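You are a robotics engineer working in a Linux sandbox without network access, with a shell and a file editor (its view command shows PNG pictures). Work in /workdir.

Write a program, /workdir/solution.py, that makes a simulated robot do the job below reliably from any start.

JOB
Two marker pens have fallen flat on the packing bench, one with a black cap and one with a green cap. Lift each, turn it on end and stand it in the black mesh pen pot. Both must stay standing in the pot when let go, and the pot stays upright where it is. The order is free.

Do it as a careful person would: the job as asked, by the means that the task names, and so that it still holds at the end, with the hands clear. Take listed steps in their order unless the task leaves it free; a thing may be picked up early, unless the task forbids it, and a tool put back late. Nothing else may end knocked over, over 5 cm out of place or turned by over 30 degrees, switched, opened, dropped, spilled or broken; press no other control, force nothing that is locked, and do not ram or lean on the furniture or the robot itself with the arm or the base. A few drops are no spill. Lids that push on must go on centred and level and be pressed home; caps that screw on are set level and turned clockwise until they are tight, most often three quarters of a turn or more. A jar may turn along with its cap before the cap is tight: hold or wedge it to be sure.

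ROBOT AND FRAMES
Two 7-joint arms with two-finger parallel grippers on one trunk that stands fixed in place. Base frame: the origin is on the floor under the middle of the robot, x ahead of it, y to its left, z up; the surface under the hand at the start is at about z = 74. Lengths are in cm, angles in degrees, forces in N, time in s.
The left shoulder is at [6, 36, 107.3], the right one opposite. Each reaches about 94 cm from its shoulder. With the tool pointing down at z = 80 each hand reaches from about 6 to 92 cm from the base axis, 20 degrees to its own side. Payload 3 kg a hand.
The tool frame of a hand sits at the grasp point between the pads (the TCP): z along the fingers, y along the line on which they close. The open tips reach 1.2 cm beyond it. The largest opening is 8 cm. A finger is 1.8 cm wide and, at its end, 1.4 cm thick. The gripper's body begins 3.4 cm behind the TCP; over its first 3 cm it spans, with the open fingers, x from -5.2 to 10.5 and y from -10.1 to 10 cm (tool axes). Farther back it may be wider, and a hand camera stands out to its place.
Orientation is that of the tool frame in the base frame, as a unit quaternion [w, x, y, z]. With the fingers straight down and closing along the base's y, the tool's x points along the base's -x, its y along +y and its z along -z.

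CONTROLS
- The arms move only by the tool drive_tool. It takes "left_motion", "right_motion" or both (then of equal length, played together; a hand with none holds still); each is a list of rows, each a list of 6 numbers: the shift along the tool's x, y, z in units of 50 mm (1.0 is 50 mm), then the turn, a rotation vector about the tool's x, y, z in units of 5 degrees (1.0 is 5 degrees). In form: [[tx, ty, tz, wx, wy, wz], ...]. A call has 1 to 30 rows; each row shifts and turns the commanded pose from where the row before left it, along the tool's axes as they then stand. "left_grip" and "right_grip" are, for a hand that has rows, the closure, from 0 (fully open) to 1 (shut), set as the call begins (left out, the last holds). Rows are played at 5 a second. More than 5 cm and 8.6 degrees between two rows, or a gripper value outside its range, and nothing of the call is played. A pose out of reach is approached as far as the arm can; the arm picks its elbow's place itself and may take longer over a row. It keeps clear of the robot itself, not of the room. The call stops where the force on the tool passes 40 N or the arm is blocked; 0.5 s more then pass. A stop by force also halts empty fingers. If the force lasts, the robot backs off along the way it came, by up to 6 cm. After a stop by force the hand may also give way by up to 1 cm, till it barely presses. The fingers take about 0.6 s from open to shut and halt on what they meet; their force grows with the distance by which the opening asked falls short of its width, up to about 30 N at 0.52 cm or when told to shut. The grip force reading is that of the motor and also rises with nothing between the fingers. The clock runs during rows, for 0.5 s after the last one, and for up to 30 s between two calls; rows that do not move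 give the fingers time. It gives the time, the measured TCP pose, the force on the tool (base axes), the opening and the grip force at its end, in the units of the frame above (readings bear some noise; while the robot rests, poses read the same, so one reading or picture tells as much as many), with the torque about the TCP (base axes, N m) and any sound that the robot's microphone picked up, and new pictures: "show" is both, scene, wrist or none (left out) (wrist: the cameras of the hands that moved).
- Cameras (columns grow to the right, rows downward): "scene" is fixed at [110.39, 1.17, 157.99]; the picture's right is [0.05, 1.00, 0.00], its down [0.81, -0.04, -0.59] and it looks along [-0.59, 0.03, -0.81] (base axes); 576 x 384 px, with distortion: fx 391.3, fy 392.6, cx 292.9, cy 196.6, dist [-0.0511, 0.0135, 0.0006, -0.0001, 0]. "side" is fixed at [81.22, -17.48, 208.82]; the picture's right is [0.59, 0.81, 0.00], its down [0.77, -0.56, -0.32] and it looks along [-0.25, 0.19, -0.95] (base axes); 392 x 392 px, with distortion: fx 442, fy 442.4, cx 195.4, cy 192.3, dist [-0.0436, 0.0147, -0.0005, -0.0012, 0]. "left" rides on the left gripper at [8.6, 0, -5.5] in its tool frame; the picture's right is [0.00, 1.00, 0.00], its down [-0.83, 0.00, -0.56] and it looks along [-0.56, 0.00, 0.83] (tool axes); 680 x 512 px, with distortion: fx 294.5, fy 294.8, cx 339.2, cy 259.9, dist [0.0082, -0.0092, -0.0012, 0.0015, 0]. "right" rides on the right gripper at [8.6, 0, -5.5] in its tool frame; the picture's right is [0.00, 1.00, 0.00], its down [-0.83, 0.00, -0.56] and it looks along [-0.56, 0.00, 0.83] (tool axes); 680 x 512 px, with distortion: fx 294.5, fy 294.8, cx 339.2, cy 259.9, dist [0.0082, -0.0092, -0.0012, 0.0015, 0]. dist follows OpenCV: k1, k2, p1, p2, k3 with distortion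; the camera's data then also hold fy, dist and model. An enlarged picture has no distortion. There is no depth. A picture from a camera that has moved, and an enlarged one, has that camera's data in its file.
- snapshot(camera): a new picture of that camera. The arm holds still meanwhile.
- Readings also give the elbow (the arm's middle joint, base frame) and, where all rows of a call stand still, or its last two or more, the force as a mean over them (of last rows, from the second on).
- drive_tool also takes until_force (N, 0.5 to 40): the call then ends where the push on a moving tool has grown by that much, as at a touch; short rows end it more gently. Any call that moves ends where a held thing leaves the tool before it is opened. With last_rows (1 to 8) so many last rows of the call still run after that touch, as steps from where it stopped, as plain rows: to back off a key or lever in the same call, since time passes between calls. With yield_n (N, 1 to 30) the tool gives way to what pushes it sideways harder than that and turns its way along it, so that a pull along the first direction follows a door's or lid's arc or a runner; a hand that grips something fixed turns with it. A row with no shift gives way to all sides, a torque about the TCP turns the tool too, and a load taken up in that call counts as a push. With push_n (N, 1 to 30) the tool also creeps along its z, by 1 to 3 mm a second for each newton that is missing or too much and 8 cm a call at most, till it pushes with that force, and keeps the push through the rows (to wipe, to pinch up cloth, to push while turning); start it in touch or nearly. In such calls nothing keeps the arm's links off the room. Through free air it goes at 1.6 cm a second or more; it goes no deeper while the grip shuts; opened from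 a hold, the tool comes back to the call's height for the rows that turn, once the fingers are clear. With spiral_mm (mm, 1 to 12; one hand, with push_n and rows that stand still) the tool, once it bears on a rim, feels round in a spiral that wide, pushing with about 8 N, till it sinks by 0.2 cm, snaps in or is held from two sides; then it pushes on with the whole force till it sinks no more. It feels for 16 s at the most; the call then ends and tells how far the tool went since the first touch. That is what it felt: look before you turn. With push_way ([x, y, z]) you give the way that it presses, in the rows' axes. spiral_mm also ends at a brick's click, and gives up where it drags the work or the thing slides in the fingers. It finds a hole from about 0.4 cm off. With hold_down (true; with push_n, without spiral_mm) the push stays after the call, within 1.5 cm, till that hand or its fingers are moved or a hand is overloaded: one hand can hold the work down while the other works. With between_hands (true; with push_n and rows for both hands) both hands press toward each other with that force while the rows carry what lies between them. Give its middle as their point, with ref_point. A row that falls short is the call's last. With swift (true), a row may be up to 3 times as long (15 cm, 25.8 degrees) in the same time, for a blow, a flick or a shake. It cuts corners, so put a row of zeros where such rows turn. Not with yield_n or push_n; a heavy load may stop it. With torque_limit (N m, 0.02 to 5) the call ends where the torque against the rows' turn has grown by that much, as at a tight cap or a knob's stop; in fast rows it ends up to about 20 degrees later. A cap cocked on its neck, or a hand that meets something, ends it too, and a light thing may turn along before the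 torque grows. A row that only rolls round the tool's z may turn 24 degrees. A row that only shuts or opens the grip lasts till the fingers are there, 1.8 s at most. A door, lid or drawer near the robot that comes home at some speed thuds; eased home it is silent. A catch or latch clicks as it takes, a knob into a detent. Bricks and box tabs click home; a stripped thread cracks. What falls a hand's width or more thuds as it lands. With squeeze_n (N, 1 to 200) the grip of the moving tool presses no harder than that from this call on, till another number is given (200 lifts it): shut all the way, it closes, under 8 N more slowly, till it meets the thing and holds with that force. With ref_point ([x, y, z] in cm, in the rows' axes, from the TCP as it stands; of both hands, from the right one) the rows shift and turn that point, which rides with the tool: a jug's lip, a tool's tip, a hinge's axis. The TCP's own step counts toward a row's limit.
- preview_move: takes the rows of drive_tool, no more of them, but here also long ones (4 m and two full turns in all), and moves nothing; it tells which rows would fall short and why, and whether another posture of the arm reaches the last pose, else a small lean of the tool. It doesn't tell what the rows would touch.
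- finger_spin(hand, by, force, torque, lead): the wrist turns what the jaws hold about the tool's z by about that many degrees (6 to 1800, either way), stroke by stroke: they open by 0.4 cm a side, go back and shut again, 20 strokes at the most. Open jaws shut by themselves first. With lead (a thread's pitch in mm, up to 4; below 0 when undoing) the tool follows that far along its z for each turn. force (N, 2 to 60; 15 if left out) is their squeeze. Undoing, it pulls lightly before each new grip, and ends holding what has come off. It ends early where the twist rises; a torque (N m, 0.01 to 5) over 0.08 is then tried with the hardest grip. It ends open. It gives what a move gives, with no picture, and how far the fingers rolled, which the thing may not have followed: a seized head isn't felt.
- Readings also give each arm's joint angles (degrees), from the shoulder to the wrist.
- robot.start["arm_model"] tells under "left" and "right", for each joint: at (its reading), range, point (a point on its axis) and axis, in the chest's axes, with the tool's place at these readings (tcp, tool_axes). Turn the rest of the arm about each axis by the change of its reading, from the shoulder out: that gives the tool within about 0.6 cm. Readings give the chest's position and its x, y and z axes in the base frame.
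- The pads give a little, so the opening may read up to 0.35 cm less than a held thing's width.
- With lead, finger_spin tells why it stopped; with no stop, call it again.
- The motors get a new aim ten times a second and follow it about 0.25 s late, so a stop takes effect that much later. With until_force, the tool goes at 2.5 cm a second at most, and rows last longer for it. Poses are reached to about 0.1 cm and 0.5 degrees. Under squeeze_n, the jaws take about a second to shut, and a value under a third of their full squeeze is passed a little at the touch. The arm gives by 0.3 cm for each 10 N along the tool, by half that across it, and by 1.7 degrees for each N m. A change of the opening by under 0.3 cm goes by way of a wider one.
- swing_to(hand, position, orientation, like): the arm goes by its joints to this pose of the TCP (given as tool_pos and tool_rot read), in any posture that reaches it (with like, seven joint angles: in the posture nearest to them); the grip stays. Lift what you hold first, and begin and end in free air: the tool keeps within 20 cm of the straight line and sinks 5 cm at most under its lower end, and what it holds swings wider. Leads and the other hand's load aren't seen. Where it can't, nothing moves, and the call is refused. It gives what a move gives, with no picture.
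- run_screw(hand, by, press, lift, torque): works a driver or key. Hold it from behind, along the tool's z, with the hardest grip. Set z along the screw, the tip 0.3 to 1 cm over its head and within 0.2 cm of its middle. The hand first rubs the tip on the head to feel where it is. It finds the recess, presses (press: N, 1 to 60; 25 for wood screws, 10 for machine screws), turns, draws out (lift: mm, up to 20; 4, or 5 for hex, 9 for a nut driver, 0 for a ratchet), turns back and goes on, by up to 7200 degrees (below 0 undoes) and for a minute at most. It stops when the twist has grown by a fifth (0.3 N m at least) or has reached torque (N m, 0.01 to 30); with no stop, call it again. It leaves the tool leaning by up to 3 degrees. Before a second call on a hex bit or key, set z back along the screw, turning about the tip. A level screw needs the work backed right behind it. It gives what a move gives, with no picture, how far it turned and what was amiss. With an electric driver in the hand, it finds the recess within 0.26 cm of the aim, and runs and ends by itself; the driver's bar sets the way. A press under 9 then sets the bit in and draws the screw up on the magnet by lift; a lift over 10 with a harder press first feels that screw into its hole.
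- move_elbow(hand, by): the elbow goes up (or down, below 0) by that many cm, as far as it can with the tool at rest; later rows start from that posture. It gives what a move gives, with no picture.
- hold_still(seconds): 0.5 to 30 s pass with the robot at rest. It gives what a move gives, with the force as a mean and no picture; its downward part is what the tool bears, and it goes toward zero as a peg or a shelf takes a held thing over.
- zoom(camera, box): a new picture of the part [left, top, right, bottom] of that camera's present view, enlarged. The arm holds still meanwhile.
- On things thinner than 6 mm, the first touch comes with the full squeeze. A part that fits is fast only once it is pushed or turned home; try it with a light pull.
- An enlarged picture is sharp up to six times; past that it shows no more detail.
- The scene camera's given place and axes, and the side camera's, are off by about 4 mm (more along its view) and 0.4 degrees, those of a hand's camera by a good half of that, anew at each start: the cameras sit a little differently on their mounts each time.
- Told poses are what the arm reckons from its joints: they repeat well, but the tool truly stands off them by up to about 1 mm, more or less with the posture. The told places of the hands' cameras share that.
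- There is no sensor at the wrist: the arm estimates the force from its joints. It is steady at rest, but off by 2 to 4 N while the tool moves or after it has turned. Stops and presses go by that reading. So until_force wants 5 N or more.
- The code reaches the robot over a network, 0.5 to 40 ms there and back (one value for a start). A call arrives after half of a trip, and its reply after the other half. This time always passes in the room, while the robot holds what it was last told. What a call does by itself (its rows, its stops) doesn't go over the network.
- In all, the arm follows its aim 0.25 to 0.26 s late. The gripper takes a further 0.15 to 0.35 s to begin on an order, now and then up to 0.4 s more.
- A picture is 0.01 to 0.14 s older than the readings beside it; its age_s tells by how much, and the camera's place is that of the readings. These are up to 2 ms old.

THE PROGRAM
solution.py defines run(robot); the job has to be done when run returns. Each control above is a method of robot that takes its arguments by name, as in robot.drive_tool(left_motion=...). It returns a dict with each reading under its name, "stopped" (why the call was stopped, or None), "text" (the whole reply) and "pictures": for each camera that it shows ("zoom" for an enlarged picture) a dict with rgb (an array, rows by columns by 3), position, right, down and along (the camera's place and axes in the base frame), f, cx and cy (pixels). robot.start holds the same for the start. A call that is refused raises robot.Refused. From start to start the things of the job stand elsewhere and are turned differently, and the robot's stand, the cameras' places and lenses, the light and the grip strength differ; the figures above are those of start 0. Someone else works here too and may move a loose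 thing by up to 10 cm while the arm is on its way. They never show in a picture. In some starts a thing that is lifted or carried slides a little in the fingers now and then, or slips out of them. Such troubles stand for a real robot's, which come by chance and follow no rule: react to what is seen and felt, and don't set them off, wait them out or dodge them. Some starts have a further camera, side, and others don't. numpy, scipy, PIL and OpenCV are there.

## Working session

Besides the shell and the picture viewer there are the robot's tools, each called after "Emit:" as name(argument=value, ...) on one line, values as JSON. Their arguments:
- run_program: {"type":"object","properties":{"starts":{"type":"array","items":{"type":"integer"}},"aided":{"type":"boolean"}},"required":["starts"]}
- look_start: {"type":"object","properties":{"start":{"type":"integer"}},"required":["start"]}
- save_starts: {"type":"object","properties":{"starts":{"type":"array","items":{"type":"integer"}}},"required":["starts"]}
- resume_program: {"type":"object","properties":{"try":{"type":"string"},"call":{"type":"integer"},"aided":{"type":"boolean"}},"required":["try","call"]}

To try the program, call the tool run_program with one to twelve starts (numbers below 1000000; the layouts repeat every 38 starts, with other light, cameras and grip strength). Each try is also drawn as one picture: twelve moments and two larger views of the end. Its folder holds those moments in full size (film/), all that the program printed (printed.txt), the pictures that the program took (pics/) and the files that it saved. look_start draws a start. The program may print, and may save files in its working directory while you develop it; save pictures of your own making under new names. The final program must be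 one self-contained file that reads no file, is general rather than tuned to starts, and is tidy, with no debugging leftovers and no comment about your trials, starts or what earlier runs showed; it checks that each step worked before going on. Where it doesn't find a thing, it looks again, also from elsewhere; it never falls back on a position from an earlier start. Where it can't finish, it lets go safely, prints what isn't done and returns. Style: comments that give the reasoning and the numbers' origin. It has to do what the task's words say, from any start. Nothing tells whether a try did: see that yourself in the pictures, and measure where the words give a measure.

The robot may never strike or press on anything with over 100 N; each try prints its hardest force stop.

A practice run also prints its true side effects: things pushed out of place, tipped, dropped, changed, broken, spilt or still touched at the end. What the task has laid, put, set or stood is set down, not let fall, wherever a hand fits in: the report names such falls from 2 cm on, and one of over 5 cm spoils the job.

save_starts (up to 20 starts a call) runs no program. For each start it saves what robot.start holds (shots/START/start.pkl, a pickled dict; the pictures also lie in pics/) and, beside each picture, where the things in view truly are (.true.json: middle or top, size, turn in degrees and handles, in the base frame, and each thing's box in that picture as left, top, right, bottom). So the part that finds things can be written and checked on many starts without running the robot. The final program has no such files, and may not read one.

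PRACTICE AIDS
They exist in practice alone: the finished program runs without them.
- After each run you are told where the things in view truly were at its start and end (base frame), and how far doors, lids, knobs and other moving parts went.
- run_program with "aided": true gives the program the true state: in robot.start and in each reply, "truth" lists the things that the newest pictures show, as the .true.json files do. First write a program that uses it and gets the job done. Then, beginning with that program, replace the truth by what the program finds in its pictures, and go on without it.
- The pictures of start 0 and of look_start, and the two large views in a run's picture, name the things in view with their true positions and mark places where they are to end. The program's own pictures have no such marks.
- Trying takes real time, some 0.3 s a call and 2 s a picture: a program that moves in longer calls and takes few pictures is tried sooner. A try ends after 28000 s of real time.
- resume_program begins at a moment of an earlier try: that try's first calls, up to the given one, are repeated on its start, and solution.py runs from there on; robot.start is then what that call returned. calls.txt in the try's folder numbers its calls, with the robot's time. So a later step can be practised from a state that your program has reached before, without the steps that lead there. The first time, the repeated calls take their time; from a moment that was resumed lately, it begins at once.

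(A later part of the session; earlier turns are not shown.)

View /workdir/dev/m1.png

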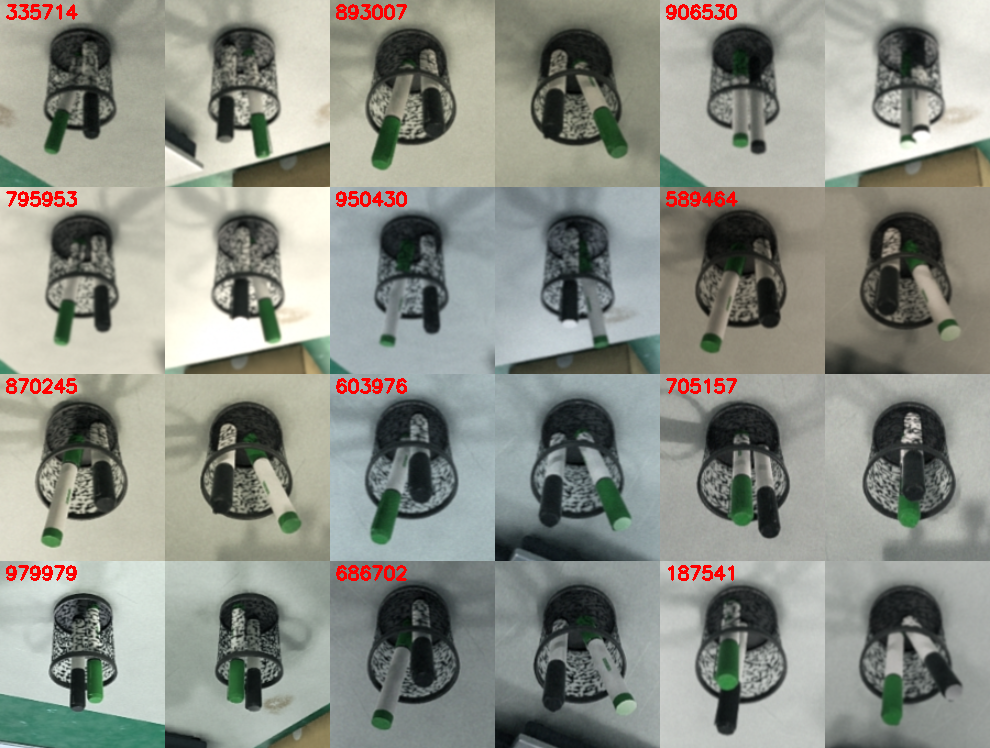

